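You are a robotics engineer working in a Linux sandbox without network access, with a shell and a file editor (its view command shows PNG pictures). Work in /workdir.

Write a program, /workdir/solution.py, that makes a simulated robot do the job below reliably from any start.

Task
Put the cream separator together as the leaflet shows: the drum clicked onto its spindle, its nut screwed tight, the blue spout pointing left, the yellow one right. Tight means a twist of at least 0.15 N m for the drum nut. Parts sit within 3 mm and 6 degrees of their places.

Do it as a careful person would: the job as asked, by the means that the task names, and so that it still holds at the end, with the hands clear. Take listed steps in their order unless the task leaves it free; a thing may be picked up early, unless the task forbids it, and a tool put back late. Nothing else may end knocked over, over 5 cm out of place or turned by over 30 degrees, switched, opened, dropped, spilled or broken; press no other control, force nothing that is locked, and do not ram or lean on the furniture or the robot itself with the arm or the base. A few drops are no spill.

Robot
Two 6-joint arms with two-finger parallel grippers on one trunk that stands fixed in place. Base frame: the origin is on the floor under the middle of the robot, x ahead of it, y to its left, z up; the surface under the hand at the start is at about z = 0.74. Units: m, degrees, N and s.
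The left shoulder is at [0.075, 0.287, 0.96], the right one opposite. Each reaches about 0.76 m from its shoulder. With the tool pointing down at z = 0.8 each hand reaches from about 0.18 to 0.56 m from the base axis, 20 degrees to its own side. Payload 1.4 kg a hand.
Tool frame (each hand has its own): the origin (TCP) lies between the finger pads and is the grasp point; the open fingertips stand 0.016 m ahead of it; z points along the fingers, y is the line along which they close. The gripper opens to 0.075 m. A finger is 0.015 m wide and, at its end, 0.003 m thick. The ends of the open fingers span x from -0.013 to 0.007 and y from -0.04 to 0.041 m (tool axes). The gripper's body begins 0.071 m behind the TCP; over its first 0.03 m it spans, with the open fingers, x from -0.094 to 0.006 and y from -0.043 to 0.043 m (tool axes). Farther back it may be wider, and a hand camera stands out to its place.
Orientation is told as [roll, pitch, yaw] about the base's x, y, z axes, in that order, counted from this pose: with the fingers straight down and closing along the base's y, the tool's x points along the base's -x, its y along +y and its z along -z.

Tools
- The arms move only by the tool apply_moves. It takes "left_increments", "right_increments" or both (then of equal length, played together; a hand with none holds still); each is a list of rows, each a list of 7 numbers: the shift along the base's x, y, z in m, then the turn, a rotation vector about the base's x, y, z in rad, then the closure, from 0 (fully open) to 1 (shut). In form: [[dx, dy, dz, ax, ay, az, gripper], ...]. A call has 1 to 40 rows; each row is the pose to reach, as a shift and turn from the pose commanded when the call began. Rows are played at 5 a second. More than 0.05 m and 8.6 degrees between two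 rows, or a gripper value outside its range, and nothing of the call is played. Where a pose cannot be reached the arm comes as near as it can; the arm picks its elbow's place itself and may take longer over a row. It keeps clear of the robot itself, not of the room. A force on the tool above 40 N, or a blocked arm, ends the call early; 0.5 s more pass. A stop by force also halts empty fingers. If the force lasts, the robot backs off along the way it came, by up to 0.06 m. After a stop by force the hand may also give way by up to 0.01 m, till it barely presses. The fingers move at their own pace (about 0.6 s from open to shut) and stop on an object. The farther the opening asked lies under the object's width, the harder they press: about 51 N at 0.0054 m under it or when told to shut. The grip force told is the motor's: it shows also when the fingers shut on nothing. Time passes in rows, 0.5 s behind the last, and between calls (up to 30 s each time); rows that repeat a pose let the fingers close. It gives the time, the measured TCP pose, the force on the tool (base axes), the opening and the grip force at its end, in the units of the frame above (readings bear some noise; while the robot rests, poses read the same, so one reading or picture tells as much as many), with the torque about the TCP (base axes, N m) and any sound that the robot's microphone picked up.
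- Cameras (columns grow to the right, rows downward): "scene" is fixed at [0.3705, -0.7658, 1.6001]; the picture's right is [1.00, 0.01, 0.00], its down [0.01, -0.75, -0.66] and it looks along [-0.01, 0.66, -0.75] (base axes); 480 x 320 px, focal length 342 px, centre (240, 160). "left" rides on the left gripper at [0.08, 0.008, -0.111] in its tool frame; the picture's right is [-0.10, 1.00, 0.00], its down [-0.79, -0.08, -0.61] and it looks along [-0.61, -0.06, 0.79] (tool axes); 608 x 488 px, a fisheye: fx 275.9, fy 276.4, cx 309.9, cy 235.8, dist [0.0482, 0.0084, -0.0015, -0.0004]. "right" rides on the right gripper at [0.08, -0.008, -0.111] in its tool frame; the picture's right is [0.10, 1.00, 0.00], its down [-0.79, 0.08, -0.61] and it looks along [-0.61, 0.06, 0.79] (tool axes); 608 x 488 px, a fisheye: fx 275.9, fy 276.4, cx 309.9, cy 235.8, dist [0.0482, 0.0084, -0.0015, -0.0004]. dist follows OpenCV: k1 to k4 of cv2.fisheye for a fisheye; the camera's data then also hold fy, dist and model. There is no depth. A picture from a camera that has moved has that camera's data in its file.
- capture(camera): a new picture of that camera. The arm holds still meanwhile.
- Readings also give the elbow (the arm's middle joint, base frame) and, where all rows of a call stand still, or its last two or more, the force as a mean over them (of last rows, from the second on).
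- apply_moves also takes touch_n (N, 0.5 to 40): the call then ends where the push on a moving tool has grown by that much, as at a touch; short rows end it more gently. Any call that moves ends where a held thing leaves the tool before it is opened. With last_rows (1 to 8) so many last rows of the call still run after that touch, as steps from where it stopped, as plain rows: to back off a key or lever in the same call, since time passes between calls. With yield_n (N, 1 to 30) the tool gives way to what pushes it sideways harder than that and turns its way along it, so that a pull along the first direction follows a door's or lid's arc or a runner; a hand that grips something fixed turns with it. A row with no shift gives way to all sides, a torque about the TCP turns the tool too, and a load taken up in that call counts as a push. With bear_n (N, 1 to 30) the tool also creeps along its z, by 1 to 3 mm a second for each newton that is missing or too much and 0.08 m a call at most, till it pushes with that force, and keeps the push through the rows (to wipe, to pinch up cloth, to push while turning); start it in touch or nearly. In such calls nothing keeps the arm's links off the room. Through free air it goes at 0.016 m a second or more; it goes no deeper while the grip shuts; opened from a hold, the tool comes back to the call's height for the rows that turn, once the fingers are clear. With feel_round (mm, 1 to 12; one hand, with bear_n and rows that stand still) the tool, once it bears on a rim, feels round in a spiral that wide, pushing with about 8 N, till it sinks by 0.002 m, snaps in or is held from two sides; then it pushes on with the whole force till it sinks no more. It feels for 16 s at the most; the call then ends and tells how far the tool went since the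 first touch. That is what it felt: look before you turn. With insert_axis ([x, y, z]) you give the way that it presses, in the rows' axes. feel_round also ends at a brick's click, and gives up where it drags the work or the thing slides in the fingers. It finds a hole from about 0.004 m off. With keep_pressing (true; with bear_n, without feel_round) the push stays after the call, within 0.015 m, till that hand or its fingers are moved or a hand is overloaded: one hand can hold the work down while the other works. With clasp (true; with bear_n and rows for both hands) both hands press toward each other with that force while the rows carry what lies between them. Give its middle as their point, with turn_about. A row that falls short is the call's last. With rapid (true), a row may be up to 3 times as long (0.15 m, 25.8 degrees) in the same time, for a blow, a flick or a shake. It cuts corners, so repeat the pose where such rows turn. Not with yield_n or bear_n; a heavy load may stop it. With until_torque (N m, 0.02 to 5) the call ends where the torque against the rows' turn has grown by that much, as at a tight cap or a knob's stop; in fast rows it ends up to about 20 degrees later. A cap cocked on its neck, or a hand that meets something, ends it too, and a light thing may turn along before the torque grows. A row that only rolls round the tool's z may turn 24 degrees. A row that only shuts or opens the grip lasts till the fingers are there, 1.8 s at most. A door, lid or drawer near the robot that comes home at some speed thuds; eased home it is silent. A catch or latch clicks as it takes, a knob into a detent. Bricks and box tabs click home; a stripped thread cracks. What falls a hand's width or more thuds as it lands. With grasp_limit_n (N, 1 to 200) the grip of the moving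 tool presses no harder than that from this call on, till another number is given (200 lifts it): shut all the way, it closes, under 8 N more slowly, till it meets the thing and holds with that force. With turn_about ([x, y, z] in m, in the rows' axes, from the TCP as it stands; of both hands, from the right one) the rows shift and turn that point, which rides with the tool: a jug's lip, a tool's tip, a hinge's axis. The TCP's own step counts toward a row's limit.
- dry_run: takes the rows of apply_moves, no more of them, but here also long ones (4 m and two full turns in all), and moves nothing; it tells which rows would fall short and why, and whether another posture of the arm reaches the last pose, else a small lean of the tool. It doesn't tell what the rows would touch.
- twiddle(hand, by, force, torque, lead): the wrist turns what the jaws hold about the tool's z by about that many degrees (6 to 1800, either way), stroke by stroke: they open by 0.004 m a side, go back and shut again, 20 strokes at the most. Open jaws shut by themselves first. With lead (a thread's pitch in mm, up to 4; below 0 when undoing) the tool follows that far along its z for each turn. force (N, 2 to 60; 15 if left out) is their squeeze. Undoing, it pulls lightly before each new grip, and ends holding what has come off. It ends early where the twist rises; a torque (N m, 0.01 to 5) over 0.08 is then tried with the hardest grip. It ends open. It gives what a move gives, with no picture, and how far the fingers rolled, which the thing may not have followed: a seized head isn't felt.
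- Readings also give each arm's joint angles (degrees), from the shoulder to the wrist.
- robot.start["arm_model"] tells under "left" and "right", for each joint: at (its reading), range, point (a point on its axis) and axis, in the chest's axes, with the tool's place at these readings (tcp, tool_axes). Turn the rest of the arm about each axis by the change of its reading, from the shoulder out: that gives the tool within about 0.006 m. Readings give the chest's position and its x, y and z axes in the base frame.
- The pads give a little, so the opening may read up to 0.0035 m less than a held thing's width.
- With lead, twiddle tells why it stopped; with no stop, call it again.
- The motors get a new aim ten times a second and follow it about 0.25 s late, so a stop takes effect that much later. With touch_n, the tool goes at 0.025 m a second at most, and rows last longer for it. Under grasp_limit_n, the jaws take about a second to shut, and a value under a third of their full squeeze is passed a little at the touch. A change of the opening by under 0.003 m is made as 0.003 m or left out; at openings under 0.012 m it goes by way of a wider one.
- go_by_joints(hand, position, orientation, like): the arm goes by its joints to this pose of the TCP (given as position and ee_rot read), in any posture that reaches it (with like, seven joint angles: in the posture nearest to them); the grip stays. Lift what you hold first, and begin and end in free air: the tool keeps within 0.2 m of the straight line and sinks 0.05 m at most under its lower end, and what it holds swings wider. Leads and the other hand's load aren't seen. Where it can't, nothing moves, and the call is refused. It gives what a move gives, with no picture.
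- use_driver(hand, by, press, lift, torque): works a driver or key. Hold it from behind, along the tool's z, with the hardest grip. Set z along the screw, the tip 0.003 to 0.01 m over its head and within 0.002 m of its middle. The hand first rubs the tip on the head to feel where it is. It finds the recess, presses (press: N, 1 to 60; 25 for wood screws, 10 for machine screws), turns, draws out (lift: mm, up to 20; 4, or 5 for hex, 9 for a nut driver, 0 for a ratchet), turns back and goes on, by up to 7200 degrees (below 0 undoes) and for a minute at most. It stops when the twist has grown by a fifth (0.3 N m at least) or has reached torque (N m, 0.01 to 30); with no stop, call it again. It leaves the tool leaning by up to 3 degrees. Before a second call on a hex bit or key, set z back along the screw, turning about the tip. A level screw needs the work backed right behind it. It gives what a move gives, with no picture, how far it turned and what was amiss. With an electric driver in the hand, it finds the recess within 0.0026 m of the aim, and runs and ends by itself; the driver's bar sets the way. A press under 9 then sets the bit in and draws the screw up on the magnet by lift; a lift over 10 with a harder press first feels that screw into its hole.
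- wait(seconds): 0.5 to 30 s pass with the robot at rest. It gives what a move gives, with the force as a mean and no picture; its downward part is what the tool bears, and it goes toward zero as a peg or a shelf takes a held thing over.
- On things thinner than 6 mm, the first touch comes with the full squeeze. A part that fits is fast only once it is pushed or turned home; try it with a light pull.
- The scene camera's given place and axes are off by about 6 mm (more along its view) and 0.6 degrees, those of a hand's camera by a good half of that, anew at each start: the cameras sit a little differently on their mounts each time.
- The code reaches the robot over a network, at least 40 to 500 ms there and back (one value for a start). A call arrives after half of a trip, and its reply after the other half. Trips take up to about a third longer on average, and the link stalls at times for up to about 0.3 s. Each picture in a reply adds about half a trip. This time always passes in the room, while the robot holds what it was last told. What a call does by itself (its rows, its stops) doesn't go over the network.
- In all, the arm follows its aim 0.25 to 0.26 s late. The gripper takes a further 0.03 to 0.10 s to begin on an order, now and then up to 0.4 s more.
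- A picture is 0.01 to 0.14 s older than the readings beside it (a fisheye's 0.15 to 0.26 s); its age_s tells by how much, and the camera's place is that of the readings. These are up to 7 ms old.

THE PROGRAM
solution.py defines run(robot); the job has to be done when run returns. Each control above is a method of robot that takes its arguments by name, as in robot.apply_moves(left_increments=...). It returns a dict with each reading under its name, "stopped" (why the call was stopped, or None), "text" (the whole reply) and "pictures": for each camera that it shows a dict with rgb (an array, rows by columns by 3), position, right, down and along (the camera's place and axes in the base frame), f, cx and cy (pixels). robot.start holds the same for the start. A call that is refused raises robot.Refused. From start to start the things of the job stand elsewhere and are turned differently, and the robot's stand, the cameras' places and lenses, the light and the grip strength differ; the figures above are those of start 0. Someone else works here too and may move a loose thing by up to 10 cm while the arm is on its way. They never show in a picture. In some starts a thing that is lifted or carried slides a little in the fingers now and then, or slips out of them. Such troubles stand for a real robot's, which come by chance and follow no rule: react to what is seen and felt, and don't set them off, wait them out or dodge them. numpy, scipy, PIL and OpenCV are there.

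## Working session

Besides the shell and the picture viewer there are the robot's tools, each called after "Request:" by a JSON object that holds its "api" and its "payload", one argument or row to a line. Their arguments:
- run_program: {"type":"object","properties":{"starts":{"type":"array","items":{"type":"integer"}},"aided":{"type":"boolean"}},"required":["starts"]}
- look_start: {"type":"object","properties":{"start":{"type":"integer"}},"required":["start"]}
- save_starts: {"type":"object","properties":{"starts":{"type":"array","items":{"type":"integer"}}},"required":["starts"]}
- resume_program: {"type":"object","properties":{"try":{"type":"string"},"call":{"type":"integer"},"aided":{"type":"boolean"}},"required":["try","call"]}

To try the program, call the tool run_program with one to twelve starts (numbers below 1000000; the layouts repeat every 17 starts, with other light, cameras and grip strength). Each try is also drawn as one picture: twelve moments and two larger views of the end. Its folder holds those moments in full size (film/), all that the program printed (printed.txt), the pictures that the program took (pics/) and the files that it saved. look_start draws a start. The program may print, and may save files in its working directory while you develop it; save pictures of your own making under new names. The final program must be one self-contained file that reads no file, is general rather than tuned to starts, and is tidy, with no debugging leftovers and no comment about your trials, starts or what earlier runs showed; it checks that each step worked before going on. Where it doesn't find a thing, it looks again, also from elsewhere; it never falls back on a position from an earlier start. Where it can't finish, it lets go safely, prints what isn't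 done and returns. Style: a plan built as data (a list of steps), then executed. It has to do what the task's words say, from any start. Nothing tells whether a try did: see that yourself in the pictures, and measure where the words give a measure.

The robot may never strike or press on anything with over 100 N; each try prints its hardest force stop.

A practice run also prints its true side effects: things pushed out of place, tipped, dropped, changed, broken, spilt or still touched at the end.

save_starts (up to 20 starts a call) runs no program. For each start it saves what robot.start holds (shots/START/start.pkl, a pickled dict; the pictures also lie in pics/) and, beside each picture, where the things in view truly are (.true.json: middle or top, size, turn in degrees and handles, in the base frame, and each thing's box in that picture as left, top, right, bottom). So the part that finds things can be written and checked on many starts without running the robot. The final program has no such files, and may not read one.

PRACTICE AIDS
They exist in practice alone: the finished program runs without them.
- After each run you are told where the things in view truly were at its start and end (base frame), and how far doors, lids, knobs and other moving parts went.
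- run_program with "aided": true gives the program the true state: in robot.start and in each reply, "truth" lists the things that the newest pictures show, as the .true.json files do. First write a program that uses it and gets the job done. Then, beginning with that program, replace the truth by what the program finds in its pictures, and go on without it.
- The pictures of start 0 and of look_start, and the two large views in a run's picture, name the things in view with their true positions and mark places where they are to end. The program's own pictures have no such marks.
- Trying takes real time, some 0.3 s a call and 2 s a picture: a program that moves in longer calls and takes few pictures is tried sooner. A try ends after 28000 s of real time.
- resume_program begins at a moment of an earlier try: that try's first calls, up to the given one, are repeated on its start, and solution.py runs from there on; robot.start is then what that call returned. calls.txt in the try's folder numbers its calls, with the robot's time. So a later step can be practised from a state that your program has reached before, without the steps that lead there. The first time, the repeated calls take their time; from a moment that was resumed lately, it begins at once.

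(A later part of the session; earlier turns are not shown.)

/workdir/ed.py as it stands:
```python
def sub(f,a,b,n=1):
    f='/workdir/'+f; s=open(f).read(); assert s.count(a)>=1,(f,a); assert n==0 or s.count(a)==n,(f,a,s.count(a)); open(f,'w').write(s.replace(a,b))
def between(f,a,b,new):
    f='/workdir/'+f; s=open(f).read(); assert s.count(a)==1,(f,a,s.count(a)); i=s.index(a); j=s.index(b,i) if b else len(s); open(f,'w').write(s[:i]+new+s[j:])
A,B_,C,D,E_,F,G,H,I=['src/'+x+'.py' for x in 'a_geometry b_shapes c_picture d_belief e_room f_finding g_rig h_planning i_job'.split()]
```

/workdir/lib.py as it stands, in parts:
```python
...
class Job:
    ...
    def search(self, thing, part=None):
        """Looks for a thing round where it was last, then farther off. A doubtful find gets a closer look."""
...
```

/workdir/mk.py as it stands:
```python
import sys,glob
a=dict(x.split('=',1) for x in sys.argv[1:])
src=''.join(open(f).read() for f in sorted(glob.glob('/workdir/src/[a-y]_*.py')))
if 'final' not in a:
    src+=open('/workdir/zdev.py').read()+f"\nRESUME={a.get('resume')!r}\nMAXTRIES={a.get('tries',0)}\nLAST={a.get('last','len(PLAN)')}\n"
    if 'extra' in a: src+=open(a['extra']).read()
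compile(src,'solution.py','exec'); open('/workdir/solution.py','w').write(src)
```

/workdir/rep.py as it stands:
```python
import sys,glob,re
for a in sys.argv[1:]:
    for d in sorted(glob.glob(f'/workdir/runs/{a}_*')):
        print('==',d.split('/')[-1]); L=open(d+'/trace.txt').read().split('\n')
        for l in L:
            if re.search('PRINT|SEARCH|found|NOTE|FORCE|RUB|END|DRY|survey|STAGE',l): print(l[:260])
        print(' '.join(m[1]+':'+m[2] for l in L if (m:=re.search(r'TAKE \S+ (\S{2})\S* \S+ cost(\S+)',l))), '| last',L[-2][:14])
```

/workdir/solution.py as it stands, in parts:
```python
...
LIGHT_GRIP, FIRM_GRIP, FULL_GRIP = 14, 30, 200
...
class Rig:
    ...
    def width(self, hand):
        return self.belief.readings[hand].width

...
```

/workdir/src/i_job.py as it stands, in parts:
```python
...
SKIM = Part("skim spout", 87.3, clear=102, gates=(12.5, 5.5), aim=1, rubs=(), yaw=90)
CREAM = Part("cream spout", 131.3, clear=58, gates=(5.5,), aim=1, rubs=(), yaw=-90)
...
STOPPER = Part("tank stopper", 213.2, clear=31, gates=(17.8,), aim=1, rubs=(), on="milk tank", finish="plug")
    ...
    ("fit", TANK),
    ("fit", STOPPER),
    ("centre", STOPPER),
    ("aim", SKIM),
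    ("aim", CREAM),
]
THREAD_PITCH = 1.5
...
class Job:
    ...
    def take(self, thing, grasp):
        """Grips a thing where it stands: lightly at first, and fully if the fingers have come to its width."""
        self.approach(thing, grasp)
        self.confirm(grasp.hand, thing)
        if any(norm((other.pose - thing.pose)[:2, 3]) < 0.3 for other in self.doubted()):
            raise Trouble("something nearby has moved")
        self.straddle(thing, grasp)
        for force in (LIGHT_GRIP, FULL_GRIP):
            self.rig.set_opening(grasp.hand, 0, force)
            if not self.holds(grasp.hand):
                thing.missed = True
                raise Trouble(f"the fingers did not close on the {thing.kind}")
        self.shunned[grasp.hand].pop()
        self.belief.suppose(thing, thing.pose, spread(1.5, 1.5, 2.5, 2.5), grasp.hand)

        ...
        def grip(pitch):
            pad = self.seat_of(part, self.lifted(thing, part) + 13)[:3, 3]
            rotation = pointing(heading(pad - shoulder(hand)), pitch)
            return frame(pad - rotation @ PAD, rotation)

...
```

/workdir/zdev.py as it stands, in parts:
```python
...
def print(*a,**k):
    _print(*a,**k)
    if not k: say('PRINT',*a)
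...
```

```bash
cd /workdir && python3 rep.py 062 | grep -v "snap\|survey\|RUB" | cut -c1-230 | grep -v "^bo:"; echo; cat runs/062_*/trace.txt | grep "short of grasp" | python3 -c "
import sys,re,collections,numpy as np
D=collections.defaultdict(list)
for l in sys.stdin:
    m=re.search(r'short of grasp (.*) \[(.*)\]',l); D[m[1]].append([float(x) for x in m[2].split()])
for k,v in D.items(): v=np.array(v); print(k,len(v),'z sorted top',np.sort(v[:,2])[-4:],'xy max',np.hypot(v[:,0],v[:,1]).max().round(1))
"; grep "  grip" runs/062_start65/trace.txt | cut -d']' -f2 | head -24 | tr '\n' ';'
```

```text
== 062_start56
[384 908] PRINT turned on purpose skim spout 8 
[390 934] PRINT skim spout: the skim spout is not where it was
[391 937] SEARCH skim spout
[403 958]   found [-141.6  132.8    0.2] tilt[-0. -0.] yaw78
[432 1019] PRINT turned on purpose cream spout -13 
[627 1415] END [('skim', 2, -1, 91, 0, 0.827), ('crea', 1, 0, -91, 0, 0.871), ('cham', 0, 0, 120, 0, 0.915), ('tank', 0, 1, 115, 0, 0.945), ('stop', 0, 1, -32, 1, 0.953)]
== 062_start58
[413 925] PRINT turned on purpose skim spout 11 
[442 988] PRINT turned on purpose cream spout 8 
[533 1158] PRINT milk float: the milk float is not where it was
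[534 1161] SEARCH milk float
[549 1192]   found [-55.2 125.9  -0.1] tilt[-0. -0.] yaw-0
[665 1413] END [('skim', 0, -2, 92, 0, 0.827), ('crea', -1, 0, -91, 0, 0.871), ('cham', -1, 0, -144, 0, 0.915), ('tank', -1, 1, -107, 0, 0.945), ('stop', 0, 2, -52, 2, 0.953)]
== 062_start59
[41 90] TAKE drum bottom right cost4.9 w56 tilt150 h-7 [613.7 -85.8 784.5] [17.  62.4 59.9 22.7 72.9 -7.7] STAGE
[50 138] PRINT drum bottom: the hand does not get down to the drum bottom
[51 140] TAKE drum bottom right cost5.5 w56 tilt170 h-8 [612.1 -86.6 782.2] [ 14.5  55.   89.4 -19.6  67.5   6.9] STAGE
[85 209] NOTE stopped in row 10 (right hand): the held thing left the tool; the commanded pose is now the measured one
[86 210] PRINT drum bottom: the right arm was stopped: stopped in row 10 (right hand): the held thing left the tool; the commanded pose is now the measured one
[88 214] SEARCH drum bottom
[100 233]   found [-112.2 -485.3   -0. ] tilt[0.1 0.1] yaw-0
[477 990] PRINT turned on purpose skim spout 6 late
[504 1046] PRINT turned on purpose cream spout 5 late
[603 1221] PRINT milk tank: the milk tank does not sit right
[603 1221] SEARCH milk tank
[617 1247]   found [  7.8  -0.1 208.2] tilt[-7.9 -0.8] yaw1
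[768 1509] END [('skim', 2, 0, 91, 0, 0.827), ('crea', 2, -1, -88, 0, 0.871), ('cham', 2, -2, -95, 0, 0.915), ('tank', 2, -1, -136, 0, 0.945), ('stop', 1, -1, -50, 0, 0.953)]
== 062_start60
[41 93] TAKE drum bottom right cost4.9 w56 tilt-90 h1 [ 328.5 -133.8  786.1] [ 26.7  16.9 135.8   4.4  80.8   2. ] STAGE
[432 971] TAKE milk float right cost3.3 w56 tilt-20 h19 [218.2 -15.1 758.5] [62.8 56.1 81.  63.2 91.9 -6.4] STAGE
[457 1018] PRINT turned on purpose skim spout -9 late
[487 1083] PRINT turned on purpose cream spout -8 late
[668 1433] END [('skim', -2, 0, 90, 0, 0.827), ('crea', -3, -1, -87, 0, 0.871), ('cham', -2, -1, -77, 0, 0.915), ('tank', -1, 0, -21, 0, 0.945), ('stop', 0, 2, -24, 2, 0.953)]
== 062_start62
[399 892] PRINT turned on purpose skim spout 13 
[439 973] PRINT turned on purpose cream spout 15 
[638 1346] END [('skim', 1, 0, 92, 0, 0.827), ('crea', 1, 1, -90, 0, 0.871), ('cham', 0, 0, -52, 0, 0.915), ('tank', -1, 0, 76, 0, 0.945), ('stop', -1, 0, -38, 0, 0.953)]
== 062_start63
[416 1020] TAKE milk float left cost0.8 w56 tilt10 h21 [421.4  -7.7 760.3] [ 41.8  57.5  68.9  47.   82.9 -47.8] STAGE
[441 1078] PRINT turned on purpose skim spout 11 
[468 1137] PRINT turned on purpose cream spout -9 
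[669 1547] END [('skim', 0, 0, 91, 0, 0.827), ('crea', 0, 1, -90, 0, 0.871), ('cham', 0, 0, -166, 0, 0.915), ('tank', 0, 0, 0, 0, 0.945), ('stop', 1, 1, -11, 2, 0.953)]
== 062_start64
[380 941] PRINT turned on purpose skim spout 15 
[406 1001] PRINT turned on purpose cream spout -9 
[615 1441] END [('skim', 1, 0, 92, 0, 0.827), ('crea', 2, 0, -91, 0, 0.871), ('cham', 1, 0, 8, 0, 0.915), ('tank', 1, -1, -102, 0, 0.945), ('stop', 1, -1, -24, 1, 0.953)]
== 062_start65
[41 91] TAKE drum bottom right cost5.1 w56 tilt-120 h-3 [ 274.1 -109.3  786.9] [ 35.3  31.7 112.9  41.8  86.4  29.3] STAGE
[329 670] PRINT drum nut: the drum nut is not where it was
[330 673] SEARCH drum nut
[342 692]   found [ 143.3 -149.9    0.4] tilt[-3.  -0.7] yaw-0
[446 976] PRINT turned on purpose skim spout 7 late
[476 1040] PRINT turned on purpose cream spout 5 late
[644 1331] END [('skim', 1, 0, 92, 0, 0.827), ('crea', 1, 0, -90, 0, 0.871), ('cham', 2, 0, -139, 0, 0.915), ('tank', 3, 1, -83, 0, 0.945), ('stop', 3, 2, -33, 1, 0.953)]
== 062_start68
[433 995] PRINT turned on purpose skim spout 9 
[465 1064] PRINT turned on purpose cream spout 13 
[661 1440] END [('skim', 1, 0, 91, 0, 0.827), ('crea', -1, 0, -89, 0, 0.871), ('cham', 0, 0, -36, 0, 0.915), ('tank', -1, 0, -126, 0, 0.945), ('stop', 0, 0, -61, 1, 0.953)]
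== 062_start69
[451 993] PRINT turned on purpose skim spout 6 late
[479 1055] PRINT turned on purpose cream spout 6 late
[640 1360] END [('skim', 2, 0, 91, 0, 0.827), ('crea', 1, 1, -89, 0, 0.871), ('cham', 1, 0, -147, 0, 0.915), ('tank', 1, 0, -77, 0, 0.945), ('stop', 1, 0, -57, 1, 0.953)]

drum bottom 22 z sorted top [1.  1.1 1.3 4.6] xy max 1.5
cone disc 60 z sorted top [0.8 0.8 0.8 1.1] xy max 1.6
top disc 10 z sorted top [-0.   0.2  0.2  0.3] xy max 1.3
drum hood 10 z sorted top [0.  0.3 0.4 0.8] xy max 1.7
drum nut 11 z sorted top [ 0.3  0.4  0.5 14.4] xy max 1.7
skim spout 20 z sorted top [0.5 0.6 0.6 0.7] xy max 1.4
cream spout 15 z sorted top [0.7 0.8 1.1 2.7] xy max 1.8
float chamber 10 z sorted top [0.2 0.3 0.4 0.4] xy max 1.5
milk float 12 z sorted top [0.6 0.8 1.1 1.7] xy max 1.6
milk tank 11 z sorted top [0.  0.1 0.7 0.8] xy max 2.6
tank stopper 12 z sorted top [0.3 0.3 0.6 0.9] xy max 1.0
   grip 0->54.7 13.3N limit14;   grip 0->54.3 49.0N limit200;   grip 0->13.7 9.2N limit14;   grip 0->12.9 50.7N limit200;   grip 0->13.3 14.6N limit14;   grip 0->12.9 50.6N limit200;   grip 0->54.7 13.8N limit14;   grip 0->54.0 49.5N limit200;   grip 0->55.1 12.8N limit14;   grip 0->54.7 48.6N limit200;   grip 0->55.5 8.9N limit14;   grip 0->54.7 49.8N limit200;   grip 0->55.1 13.5N limit14;   grip 0->54.7 48.8N limit200;   grip 0->55.5 8.8N limit14;   grip 0->54.7 49.6N limit200;   grip 0->55.1 14.2N limit14;   grip 0->54.7 50.3N limit200;   grip 0->55.1 13.9N limit14;   grip 0->54.7 50.5N limit200;   grip 0->64.6 14.8N limit14;   grip 0->64.2 49.2N limit200;   grip 0->29.3 12.0N limit14;   grip 0->28.9 48.8N limit200;
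```

```bash
cd /workdir && sed -n '/CHECKPOINT 22 /,$p' runs/062_start65/trace.txt | cut -c1-220; echo ======; sed -n '/CHECKPOINT 14 /,/CHECKPOINT 18 /p' runs/062_start60/trace.txt | grep -v "  move" | cut -c1-200;  sed -n '/CHECKPOINT 22 /,$p' runs/062_start60/trace.txt | grep -v "  move"| cut -c1-200
```

```text
[606 1264] CHECKPOINT 22 call 606
[610 1270] look r base.51 stop.75  | stop [  1.3   1.8 212.5] tilt[0.1 0.2] yaw60
[616 1284] look l base.47  | stop [  1.2   1.6 212.6] tilt[0.1 0.2] yaw60
[616 1284]   tank at [0.6 0.8] sd [0.4 0.4]
[617 1284] TRUTH [('tank stopper', [0.356, 0.032, 1.015], -28.0, 1, [0.953, 1.076])]
[617 1284] CHECKPOINT 23 call 617
[617 1284] TAKE skim spout left cost0.7 w17 tilt60 h23 [339.1 138.3 849.8] [  8.9   8.8 141.5   3.9  33.9 -60. ] 
[621 1291] look l base.73 skim.69  | skim [-0.3 -0.4 86.8] tilt[-0.2 -0.3] yaw97
[622 1291] look l base.74 skim.78  | skim [-0.2 -0.5 86.4] tilt[-0.1 -0.4] yaw97
[624 1295] look l base.72 skim.81  | skim [-0.1 -0.6 86.3] tilt[-0.2 -0.5] yaw97
[625 1297]   short of grasp skim spout [-0.3  0.9 -0.5]
[627 1303]   move 4.0 err [-3.8 -1.  -0.5]  F [-1.8 -1.3 -0.2]
[628 1305]   move 4.0 err [-3.9 -0.1 -1.7]  F [ 0.7  0.6 -1.1]
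[631 1309] look l base.73 skim.72  | skim [ 0.7 -2.3 87. ] tilt[0.3 0.1] yaw91
[632 1309] look l base.73 skim.71  | skim [ 0.6 -2.5 87.1] tilt[0.3 0.2] yaw91
[633 1309] TRUTH [('skim spout', [0.355, 0.069, 0.852], 92.0, 0, [0.827, 0.877])]
[633 1309] CHECKPOINT 24 call 633
[633 1309] TAKE cream spout right cost0.6 w17 tilt-45 h26 [364.2 -84.8 897. ] [ 11.9  20.8 119.4  33.2  45.4  99.1] 
[639 1325] look r base.50 crea.42  | crea [ -0.1  -0.9 131.2] tilt[-0.2  0. ] yaw-85
[640 1325] look r base.56 crea.75  | crea [  0.2  -0.7 131.5] tilt[-0.1  0. ] yaw-90
[641 1325] TRUTH [('cream spout', [0.356, -0.009, 0.896], -90.0, 0, [0.871, 0.921])]
[641 1325] CHECKPOINT 25 call 641
[644 1331] END [('skim', 1, 0, 92, 0, 0.827), ('crea', 1, 0, -90, 0, 0.871), ('cham', 2, 0, -139, 0, 0.915), ('tank', 3, 1, -83, 0, 0.945), ('stop', 3, 2, -33, 1, 0.953)]
======
[457 1018] CHECKPOINT 14 call 457
[457 1018] PRINT turned on purpose skim spout -9 late
[457 1018] TAKE skim spout left cost1.2 w3.2 tilt20 h45 [263.8 224.5 785.1] [ 16.6   4.1 149.7  18.   71.8 -64.8] 
[463 1040] look l base.72 skim.81  | skim [-143.4  237.1    0.4] tilt[ 0.2 -0.1] yaw87
[465 1043] look l base.76 skim.77  | skim [-143.4  237.1    0.4] tilt[ 0.2 -0.1] yaw87
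[466 1046]   short of grasp skim spout [-0.1  0.1 -0.3]
[467 1048]   grip 0->2.4 13.6N limit14
[468 1049]   grip 0->2.0 58.4N limit200
[470 1052] look l skim.73  | skim [-90.5 287.1  20.6] tilt[1.4 0.2] yaw87
[473 1059] look l base.78 skim.74  | skim [  1.2   0.2 187.8] tilt[ 0.2 -0. ] yaw81
[475 1063] look l base.67 skim.76  | skim [  1.3   1.3 106.7] tilt[-0.  -0.2] yaw81
[486 1083] look l base.74 skim.78  | skim [-0.4  0.5 87.1] tilt[-0.1  0.1] yaw82
[487 1083] TRUTH [('skim spout', [0.36, 0.019, 0.852], 81.0, 0, [0.827, 0.877])]
[487 1083] CHECKPOINT 15 call 487
[487 1083] PRINT turned on purpose cream spout -8 late
[487 1083] TAKE cream spout left cost0.5 w3.2 tilt10 h46 [427.9 174.  785.4] [ 16.9  37.1 100.3  42.8 100.2  90.2] 
[491 1094] look l crea.90  | crea [ 23.8 218.4   0.2] tilt[ 0.  -0.3] yaw73
[493 1097] look l crea.87  | crea [ 23.9 218.5   0.2] tilt[ 0.  -0.3] yaw73
[496 1103]   short of grasp cream spout [ 0.6 -0.9  0.4]
[497 1105]   grip 0->3.6 22.1N limit14
[498 1106]   grip 0->3.6 22.2N limit200
[500 1109] look l crea.91  | crea [ 26.6 217.2  39.2] tilt[ 0.3 -0.1] yaw73
[503 1118] look l base.68 crea.80  | crea [ -1.4   1.8 187.6] tilt[ 0.4 -0.2] yaw-97
[505 1121] look l base.70 crea.82  | crea [ -0.4   0.4 143.3] tilt[ 0.2 -0.4] yaw-98
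[511 1132] look l base.69 crea.81  | crea [ -0.3   0.4 131. ] tilt[0. 0.] yaw-95
[512 1132] TRUTH [('cream spout', [0.351, -0.058, 0.896], -95.0, 0, [0.871, 0.921])]
[512 1132] CHECKPOINT 16 call 512
[512 1132] CHECKPOINT 17 call 512
[512 1132] CHECKPOINT 18 call 512
[629 1358] CHECKPOINT 22 call 629
[633 1364] look r base.54  | stop [  0.5  -0.8 213.2] tilt[-0. -0.] yaw60
[639 1379] look l base.59 stop.69  | stop [  2.9   1.4 213.4] tilt[0.5 0.5] yaw60
[639 1379]   tank at [0.8 0.2] sd [0.4 0.4]
[640 1379] TRUTH [('tank stopper', [0.357, -0.018, 1.015], -31.0, 2, [0.953, 1.076])]
[640 1379] CHECKPOINT 23 call 640
[640 1379] TAKE skim spout left cost0.6 w17 tilt-45 h26 [368.7  85.5 853.4] [ 11.6  29.6 118.2  28.7  45.4  94.6] 
[644 1389] look l base.68 skim.64  | skim [-0.5  0.3 86.9] tilt[-0.5 -0.4] yaw82
[645 1389] look l base.68 skim.74  | skim [-0.3  0.8 87.1] tilt[-0.4 -1. ] yaw82
[647 1392] look l base.69 skim.74  | skim [-0.3  1.  87.1] tilt[-0.4 -1.1] yaw82
[648 1395]   short of grasp skim spout [-0.2  0.4 -0.1]
[655 1408] look l base.68 skim.75  | skim [-0.8  0.8 87.3] tilt[-0.5 -1.1] yaw90
[656 1408] look l base.69 skim.76  | skim [-0.9  0.9 87.2] tilt[-0.5 -1.1] yaw90
[657 1408] TRUTH [('skim spout', [0.353, 0.019, 0.852], 90.0, 0, [0.827, 0.877])]
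[657 1408] CHECKPOINT 24 call 657
[657 1408] TAKE cream spout right cost0.7 w17 tilt60 h23 [ 343.9 -136.7  894.1] [  8.8   4.2 132.8  21.3  32.9 -64.4] 
[663 1425] look r base.57 crea.53  | crea [ -1.7  -0.9 130.8] tilt[0.2 0.2] yaw-95
[664 1425] look r base.61 crea.75  | crea [ -1.7  -0.9 130.7] tilt[-0.   0.3] yaw-87
[665 1425] TRUTH [('cream spout', [0.354, -0.06, 0.896], -87.0, 0, [0.871, 0.921])]
[665 1425] CHECKPOINT 25 call 665
[668 1433] END [('skim', -2, 0, 90, 0, 0.827), ('crea', -3, -1, -87, 0, 0.871), ('cham', -2, -1, -77, 0, 0.915), ('tank', -1, 0, -21, 0, 0.945), ('stop', 0, 2, -24, 2, 0.953)]
```

```bash
cd /workdir && python3 - <<'EOF'
import glob,re,collections
for run in ('058','062'):
    D=collections.defaultdict(list)
    for f in sorted(glob.glob(f'runs/{run}_*/trace.txt')):
        kind=None;prev=None
        for l in open(f):
            if m:=re.search(r'TAKE (\S+ \S+)',l): kind=m[1]
            if m:=re.search(r'grip 0->(\S+) (\S+)N( limit(\d+))?',l):
                if m[4]=='14': prev=f'{float(m[2]):.0f}>'
                elif kind!='drum nut': D[kind].append(f'{prev or ""}{float(m[2]):.0f}@{m[1]}')
    print(run)
    for k,v in D.items():
        if k in('skim spout','cream spout','float chamber','milk tank','tank stopper','drum bottom'): print('  ',k,*v)
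        else: print('  ',k,'min',min(float(re.search(r'(\d+)@',x)[1]) for x in v))
EOF
sed -n '1,/CHECKPOINT 1 /p' runs/062_start59/trace.txt | cut -c1-170 | head -50;  sed -n '/CHECKPOINT 20 /,/CHECKPOINT 21 /p' runs/062_start59/trace.txt | cut -c1-170 | head -30
```

```text
058
   drum bottom 56@12.9 56@12.9 56@12.9 60@13.1 60@12.9 60@12.9 52@13.1 51@13.1 52@13.0 52@12.9 60@13.0 60@13.0 60@13.0 58@12.9 58@13.2 58@12.9 61@12.9 60@12.9 53@13.0 51@12.9 51@13.0 53@55.1 53@12.9 53@12.9 58@54.4 58@13.2 58@12.8
   cone disc min 51.0
   top disc min 51.0
   drum hood min 51.0
   skim spout 56@2.7 60@3.2 51@2.5 52@1.9 52@3.1 60@2.6 59@2.7 60@2.9 53@1.8 52@3.4 53@2.7 58@1.8
   cream spout 56@1.5 60@2.1 51@1.6 52@3.0 52@1.7 60@3.1 58@1.5 60@2.7 53@3.4 52@1.7 53@1.7 58@3.0
   float chamber 55@2.5 60@3.2 51@3.5 52@2.4 52@3.4 60@2.6 58@1.8 60@3.1 53@2.9 50@2.7 53@2.0 58@3.0
   milk float min 51.0
   milk tank 56@4.4 56@2.7 60@4.1 50@2.8 52@3.0 52@4.8 60@2.6 59@3.9 60@2.6 53@3.9 51@2.7 53@3.7 58@3.2
   tank stopper 56@21.1 60@20.7 51@20.7 52@21.1 52@20.7 60@20.8 58@20.4 60@20.6 53@20.8 51@20.6 53@20.4 58@20.6
062
   drum bottom 18>60@12.9 18>60@12.9 14>50@12.9 14>50@13.0 15>51@54.4 16>53@12.9 15>53@12.9 14>56@54.4 17>57@13.2 16>58@12.8 14>50@13.0 15>50@13.0 17>58@12.9 17>58@12.9 15>52@13.2 13>49@54.3 9>51@12.9 15>51@12.9 15>51@13.0 14>51@13.2 14>52@12.9
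   cone disc min 48.0
   top disc min 50.0
   drum hood min 48.0
   skim spout 14>60@2.5 12>12@3.9 18>53@2.0 14>58@2.0 17>50@2.9 24>24@3.4 20>20@3.5 24>23@3.4 22>21@3.5 21>22@2.3
   cream spout 13>14@3.0 9>9@2.7 17>16@3.4 22>22@3.6 16>16@3.5 16>16@3.8 20>21@2.7 17>51@2.7 16>16@1.9 12>11@3.5
   float chamber 15>60@3.0 18>18@3.4 18>53@2.4 16>15@3.6 11>11@2.9 22>22@3.8 12>12@3.2 17>51@3.0 16>16@3.8 18>18@2.0
   milk float min 49.0
   milk tank 17>16@3.1 16>16@2.9 10>10@5.4 17>53@2.7 28>28@3.0 16>50@4.6 13>58@3.8 16>52@4.1 16>51@4.6 19>19@4.1 16>16@4.3
   tank stopper 15>60@20.5 14>49@20.4 15>52@20.4 13>52@20.4 14>50@20.4 15>57@20.6 13>49@20.6 10>58@20.9 10>50@20.5 14>51@20.5 12>51@20.8 14>52@21.1
[41 90] survey [505.2 -21.2 740. ] []
[41 90] CHECKPOINT 0 call 41
[41 90] TAKE drum bottom right cost4.9 w56 tilt150 h-7 [613.7 -85.8 784.5] [17.  62.4 59.9 22.7 72.9 -7.7] STAGE
[45 129] look r base.65 cham.49 bott.74  | bott [112.4 -61.   38.9] tilt[42.2 32.1] yaw-77
[47 132] look r base.67 bott.73  | bott [112.4 -61.   39. ] tilt[42.1 32.1] yaw-77
[50 138]   short of grasp drum bottom [0.5 1.1 4.6]
[50 138] PRINT drum bottom: the hand does not get down to the drum bottom
[51 140] TAKE drum bottom right cost5.5 w56 tilt170 h-8 [612.1 -86.6 782.2] [ 14.5  55.   89.4 -19.6  67.5   6.9] STAGE
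[55 151] look r base.70 bott.67  | bott [112.1 -60.6  39. ] tilt[42.1 32.1] yaw-77
[57 154] look r base.70 bott.76  | bott [111.8 -60.2  39. ] tilt[42.1 32.1] yaw-77
[60 160]   short of grasp drum bottom [0.3 0.7 0.3]
[61 162]   grip 0->54.7 14.7N limit14
[62 163]   grip 0->54.4 51.1N limit200
[64 166] look r base.63 bott.66  | bott [111.1 -60.3  77.1] tilt[41.9 32.5] yaw-77
[67 174] look r bott.64  | bott [-142.9 -513.9   80.4] tilt[ -0.2 -52.3] yaw166
[69 179]   move 4.0 err [ 2.8 -1.2  4. ] [-141.  -515.4   40.6] tilt[  0.3 -52.3] yaw167 F [-1.6  2.2  0.8]
[72 183] look r bott.66  | bott [-141.3 -516.    41.3] tilt[  0.7 -52.9] yaw168
[72 183] TAKE drum bottom right cost2.8 w13.2 tilt90 h65 [ 360.8 -599.8  763.9] [-58.6  63.4  67.2  58.2  61.4  32.6] 
[77 194] look r bott.55  | bott [-141.7 -515.    41.4] tilt[  0.5 -52.8] yaw168
[79 197] look r bott.48  | bott [-141.9 -515.    41.5] tilt[  0.7 -52.8] yaw168
[82 202]   short of grasp drum bottom [ 0.1 -0.8  1.1]
[83 205]   grip 0->13.3 15.8N limit14
[84 206]   grip 0->12.9 53.0N limit200
[85 209] NOTE stopped in row 10 (right hand): the held thing left the tool; the commanded pose is now the measured one
[86 210] PRINT drum bottom: the right arm was stopped: stopped in row 10 (right hand): the held thing left the tool; the commanded pose is now the measured one
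[88 214] SEARCH drum bottom
[92 220] look r   | base [0. 0. 0.] tilt[-0. -0.] yaw-0
[96 226] look r   | base [0. 0. 0.] tilt[-0. -0.] yaw-0
[100 233] look r base.73  | base [0. 0. 0.] tilt[-0. -0.] yaw-0
[100 233]   guesses 0.15 3 0.60 [ 392.4 -506.5  740. ] [0. 0.] ; 0.49 [ 393.1 -505.8  740. ] [0. 0.] ; 0.47 [ 392.9 -509.4  748.1] [-6.8 10.9] ; 0.42 [ 281.1 -703.9  783.
[100 233]   found [-112.2 -485.3   -0. ] tilt[0.1 0.1] yaw-0
[100 233] TAKE drum bottom right cost0.7 w13.2 tilt30 h72 [ 388.  -503.7  812.8] [-32.   20.5 123.8   5.6  89.3  -1.6] 
[104 242] look r bott.63  | bott [-112.  -485.5    0.2] tilt[0.1 0.2] yaw-0
[106 245] look r bott.64  | bott [-112.2 -485.6    0.2] tilt[0.1 0.2] yaw-0
[107 248]   short of grasp drum bottom [0.4 0.7 0.7]
[108 250]   grip 0->13.3 15.0N limit14
[109 251]   grip 0->12.9 52.6N limit200
[111 254] look r bott.66  | bott [-113.1 -484.9   40.1] tilt[0.2 0.3] yaw0
[113 261]   move 35.0 err [3.4 2.9 1.1] [  4.3   3.5 113.8] tilt[-0.4 -0.6] yaw60 F [ 3.9  1.9 -1.1]
[114 261] look r base.75 bott.71  | bott [  3.8   3.1 114.2] tilt[-0.2 -0.5] yaw60
[115 263]   move 12.0 err [-0.5 -0.8  0.9] [ -0.1  -1.4 107.7] tilt[-0.1 -0.1] yaw60 F [-1.4 -1.5 -2.3]
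[116 263] look r base.74 bott.68  | bott [ -0.7  -0.9 107.4] tilt[-0.1 -0.1] yaw60
[117 265]   move 4.0 err [-0.7 -0.6 -0.1] [  0.4   0.2 108. ] tilt[-0.3 -0.3] yaw60 F [ 2.8  2.8 -0.9]
[118 266]   move 4.0 err [-0.4 -0.6 -0.3] [  1.1   0.2 108.1] tilt[-0.4 -0.4] yaw60 F [ 2.7  2.  -0.6]
[119 267]   move 4.0 err [0.1 0.9 0.3] [  1.7   2.4 108.8] tilt[-0.7 -0.4] yaw60 F [ 2.3  1.1 -2. ]
[120 270]   move 4.0 err [-0.4  0.1  0.2] [-1.3 -0.1 92.6] tilt[0.8 0.5] yaw60 F [ 0.9  0.6 -1.2]
[121 272]   move 12.0 err [-0.5  0.6  2.5] [-0.4  0.5 91. ] tilt[-0.1 -0.2] yaw60 F [2.5 1.1 0. ]
[122 275]   push 20 [-0.6  0.4 90.6] tilt[-0.1 -0. ] yaw60
[123 280] NOTE heard: snap
[123 280]   push 25 [-0.5 -0.2 89.6] tilt[0. 0.] yaw60
[577 1172] CHECKPOINT 20 call 577
[577 1172] TAKE milk tank left cost1.5 w3.5 tilt50 h89 [680.2 177.1 829.3] [ 9.4 57.1 66.3  7.3 81.2 -7.3] 
[583 1188] look l tank.74  | tank [201.8 277.9   0.1] tilt[0.2 0. ] yaw-1
[585 1191] look l tank.76  | tank [201.8 277.7   0.2] tilt[0.2 0. ] yaw-1
[588 1196]   short of grasp milk tank [-2.1 -1.  -2.1]
[589 1198]   grip 0->5.4 10.5N limit14
[590 1200]   grip 0->5.4 10.4N limit200
[592 1202] look l tank.71  | tank [193.2 268.   31.4] tilt[2.3 4. ] yaw-1
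[594 1208]   move 35.0 err [-2.3 -2.3 -0.6] [ -5.1  -3.8 226.1] tilt[1.2 0.5] yaw-30 F [ 3.3 -2.4 -0.4]
[595 1208] look l tank.79  | tank [ -5.2  -3.  225.7] tilt[1.3 0.5] yaw-29
[596 1211]   move 12.0 err [-0.9  0.4 -0.4] [ -3.2  -0.2 217.3] tilt[0.7 0.4] yaw-30 F [ 1.  -0.7 -3.2]
[597 1211] look l tank.74  | tank [ -4.   -1.2 217.1] tilt[0.8 0.5] yaw-30
[598 1213]   move 4.0 err [-0.5 -1.6  0.7] [ -0.4  -3.1 220. ] tilt[0.  0.9] yaw-30 F [ 0.9 -1.5 -1.1]
[599 1215]   move 4.0 err [-0.5 -0.3 -0.1] [ -0.3  -0.3 219.6] tilt[-0.   0.5] yaw-29 F [-0.9  0.1 -3. ]
[600 1217]   move 4.0 err [-0.7 -0.4  0.6] [ -1.1  -0.6 205.2] tilt[ 1.2 -0.7] yaw-29 F [ 0.3 -0.5 -2. ]
[603 1221] look l tank.72  | tank [  7.8   0.6 207.8] tilt[-7.8 -0.9] yaw-30
[603 1221] PRINT milk tank: the milk tank does not sit right
[603 1221] SEARCH milk tank
[607 1227] look l stop.02 <cham0.11> <floa0.00> | base [0. 0. 0.] tilt[ 0. -0.] yaw-0
[611 1232] look l base.60 <cham0.07> <floa0.00> | base [0. 0. 0.] tilt[ 0. -0.] yaw-0
[617 1247] look r  <cham0.15> <floa0.03> | base [0. 0. 0.] tilt[0. 0.] yaw-0
[617 1247]   guesses 0.15 3 0.67 [504.3 -21.8 951.1] [0.  0.1] ; 0.67 [512.1 -21.2 947.7] [-7.7 -0.9] ; 0.67 [504.3 -21.8 948.1] [0.  0.1]
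[617 1247]   found [  7.8  -0.1 208.2] tilt[-7.9 -0.8] yaw1
[617 1247] TAKE milk tank right cost1.1 w3.5 tilt40 h90 [ 535.4  -98.4 1041.8] [23.4 21.9 74.7 35.8 90.6 -3.2] 
[621 1254] look r tank.70  | tank [  7.7  -0.1 208.2] tilt[-7.9 -0.8] yaw1
[623 1257] look r tank.69  | tank [  7.2   0.1 208. ] tilt[-7.9 -0.8] yaw1
[624 1260]   short of grasp milk tank [-0.4 -0.8 -0.8]
[625 1262]   grip 0->2.7 17.3N limit14
[626 1264]   grip 0->2.7 53.0N limit200
[627 1266]   move 12.0 err [-2.4 -1.6 -4.7] [  2.9  -3.2 223. ] tilt[-6.7  0. ] yaw1 F [-2.2 -0.9 -4.4]
```

```bash
cd /workdir && export OMP_NUM_THREADS=1 OPENBLAS_NUM_THREADS=1 && python3 - <<'EOF'
from ed import *
sub(I,'''        """Grips a thing where it stands: lightly at first, and fully if the fingers have come to its width."""''',
'''        """Grips a thing where it stands: lightly at first, and fully if the fingers have come to its width.

        A thin wall gets the full grip at once, as the gripper can't tighten on it by degrees.
        """''')
sub(I,'''        for force in (LIGHT_GRIP, FULL_GRIP):
''','''        for force in (FULL_GRIP,) if grasp.grip.width < 6 else (LIGHT_GRIP, FULL_GRIP):
''')
sub(I,'''    ("fit", STOPPER),
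    ("centre", STOPPER),
''','''    ("fit", STOPPER),
    ("aim", SKIM),
    ("aim", CREAM),
    ("centre", STOPPER),
''')
EOF
awk 'length>120' src/*.py; grep -n "def take" -A24 src/i_job.py; grep -n "def swing" -A18 src/i_job.py; (python3 sim.py 3 7 > sim_a.txt 2>&1 &) ; timeout 500 python3 sim.py 11 16 > sim_b.txt 2>&1; sleep 15; cat sim_a.txt sim_b.txt; python3 mk.py final=1; cp solution.py final_063.py; grep -c "truth\|pickle\|dev only" solution.py
```

```text
365:    def take(self, thing, grasp):
366-        """Grips a thing where it stands: lightly at first, and fully if the fingers have come to its width.
367-
368-        A thin wall gets the full grip at once, as the gripper can't tighten on it by degrees.
369-        """
370-        self.approach(thing, grasp)
371-        self.confirm(grasp.hand, thing)
372-        if any(norm((other.pose - thing.pose)[:2, 3]) < 0.3 for other in self.doubted()):
373-            raise Trouble("something nearby has moved")
374-        self.straddle(thing, grasp)
375-        for force in (FULL_GRIP,) if grasp.grip.width < 6 else (LIGHT_GRIP, FULL_GRIP):
376-            self.rig.set_opening(grasp.hand, 0, force)
377-            if not self.holds(grasp.hand):
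378-                thing.missed = True
379-                raise Trouble(f"the fingers did not close on the {thing.kind}")
380-        self.shunned[grasp.hand].pop()
381-        self.belief.suppose(thing, thing.pose, spread(1.5, 1.5, 2.5, 2.5), grasp.hand)
382-
383-    def holds(self, hand):
384-        width = self.grasp.grip.width * MM
385-        return max(width - 5 * MM, 0.5 * MM) < self.rig.width(hand) < width + 4 * MM
386-
387-    def lift(self, thing, part):
388-        """Lifts a held thing straight off the stack or its peg, or from the table and out from under other things."""
389-        hand, pose = thing.holder, self.belief.where(thing)
653:    def swing(self, thing, part):
654-        """Looks at a spout's nozzle from close by; if it is off its direction, swings it there between the fingers."""
655-        rig, grasp = self.rig, self.planner.fork(thing)
656-        allowed = (4 if self.belief.one("milk tank").fitted else 2.5) * DEG
657-        self.approach(thing, grasp)
658-        for _ in range(4):
659-            self.look(grasp.hand)
660-            self.belief.suppose(thing, find_yaw(self.belief, [self.picture], thing), spread(0.5, 0.5, 0.5, 2))
661-            self.confirm(grasp.hand, thing)
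662-            if abs(difference(thing.pose, self.seat_of(part))[5]) < allowed:
663-                return
664-            self.straddle(thing, grasp)
665-            rig.set_opening(grasp.hand, (grasp.grip.width + 1) * MM, LIGHT_GRIP)
666-            goal = self.seat_of(part) @ grasp.pose
667-            rig.urge(grasp.hand, goal, goal[:3, 1:2], MM)
668-            self.let_go(grasp.hand, thing, self.seat_of(part), LIFT)
669-        raise Trouble(f"the {thing.kind} does not point its way")
670-
671-    def recover(self, thing, part, regrip):
3 bott:r4.3S,r2.4,l0.3(10s) disc:r0.5 disc:r0.6 disc:r0.3 disc:r0.4 disc:r0.2 disc:r0.2 top:r0.2 hood:l0.4 nut:r0.3 skim:l0.3 crea:l0.2 skim:l0.2 crea:r0.1 cham:l0.6 floa:r0.8 tank:l0.8 stop:r0.5 skim:l0.5 crea:r0.5 skim:l0.7 crea:r0.5 | 60s rows2840 looks136
7 bott:r3.8,HELD1lift,l0.3 disc:r1.0 disc:r1.0 disc:r1.1 disc:r0.3 disc:r0.4 disc:r0.4 top:r0.2 hood:r0.0 nut:r0.3 skim:l0.4 crea:l0.6 skim:l0.2 crea:r0.1 cham:l0.6 floa:l1.8[-1 pass_gate/insert] tank:l0.8 stop:r0.6 skim:l0.6 crea:r0.3 skim:l0.4 crea:r0.6,!cream spout: the right arm can't reach,r0.8 | 57s rows2716 looks134
11 bott:l3.5,r0.3 disc:r0.1 disc:r0.1 disc:r0.1 disc:r0.1 disc:r0.1 disc:r0.2 top:r0.1 hood:r0.0 nut:r0.3 skim:l0.7 crea:l0.9 skim:l0.1 crea:r0.1 cham:l0.6 floa:r1.0 tank:l0.8 stop:r0.5 skim:l0.5 crea:r0.5 skim:l0.5 crea:r0.6 | 62s rows2723 looks131
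16 bott:r2.5,l0.3 disc:r0.7 disc:r0.8 disc:r0.8 disc:l0.2 disc:r0.4 disc:r0.5 top:l0.3 hood:l0.1 nut:r0.9 skim:l0.2 crea:l0.4 skim:l0.1 crea:r0.0 cham:l0.6 floa:l0.5 tank:l0.8 stop:r0.9 skim:l0.5 crea:r0.3 skim:l0.5 crea:r0.7 | 56s rows2825 looks131
0
```

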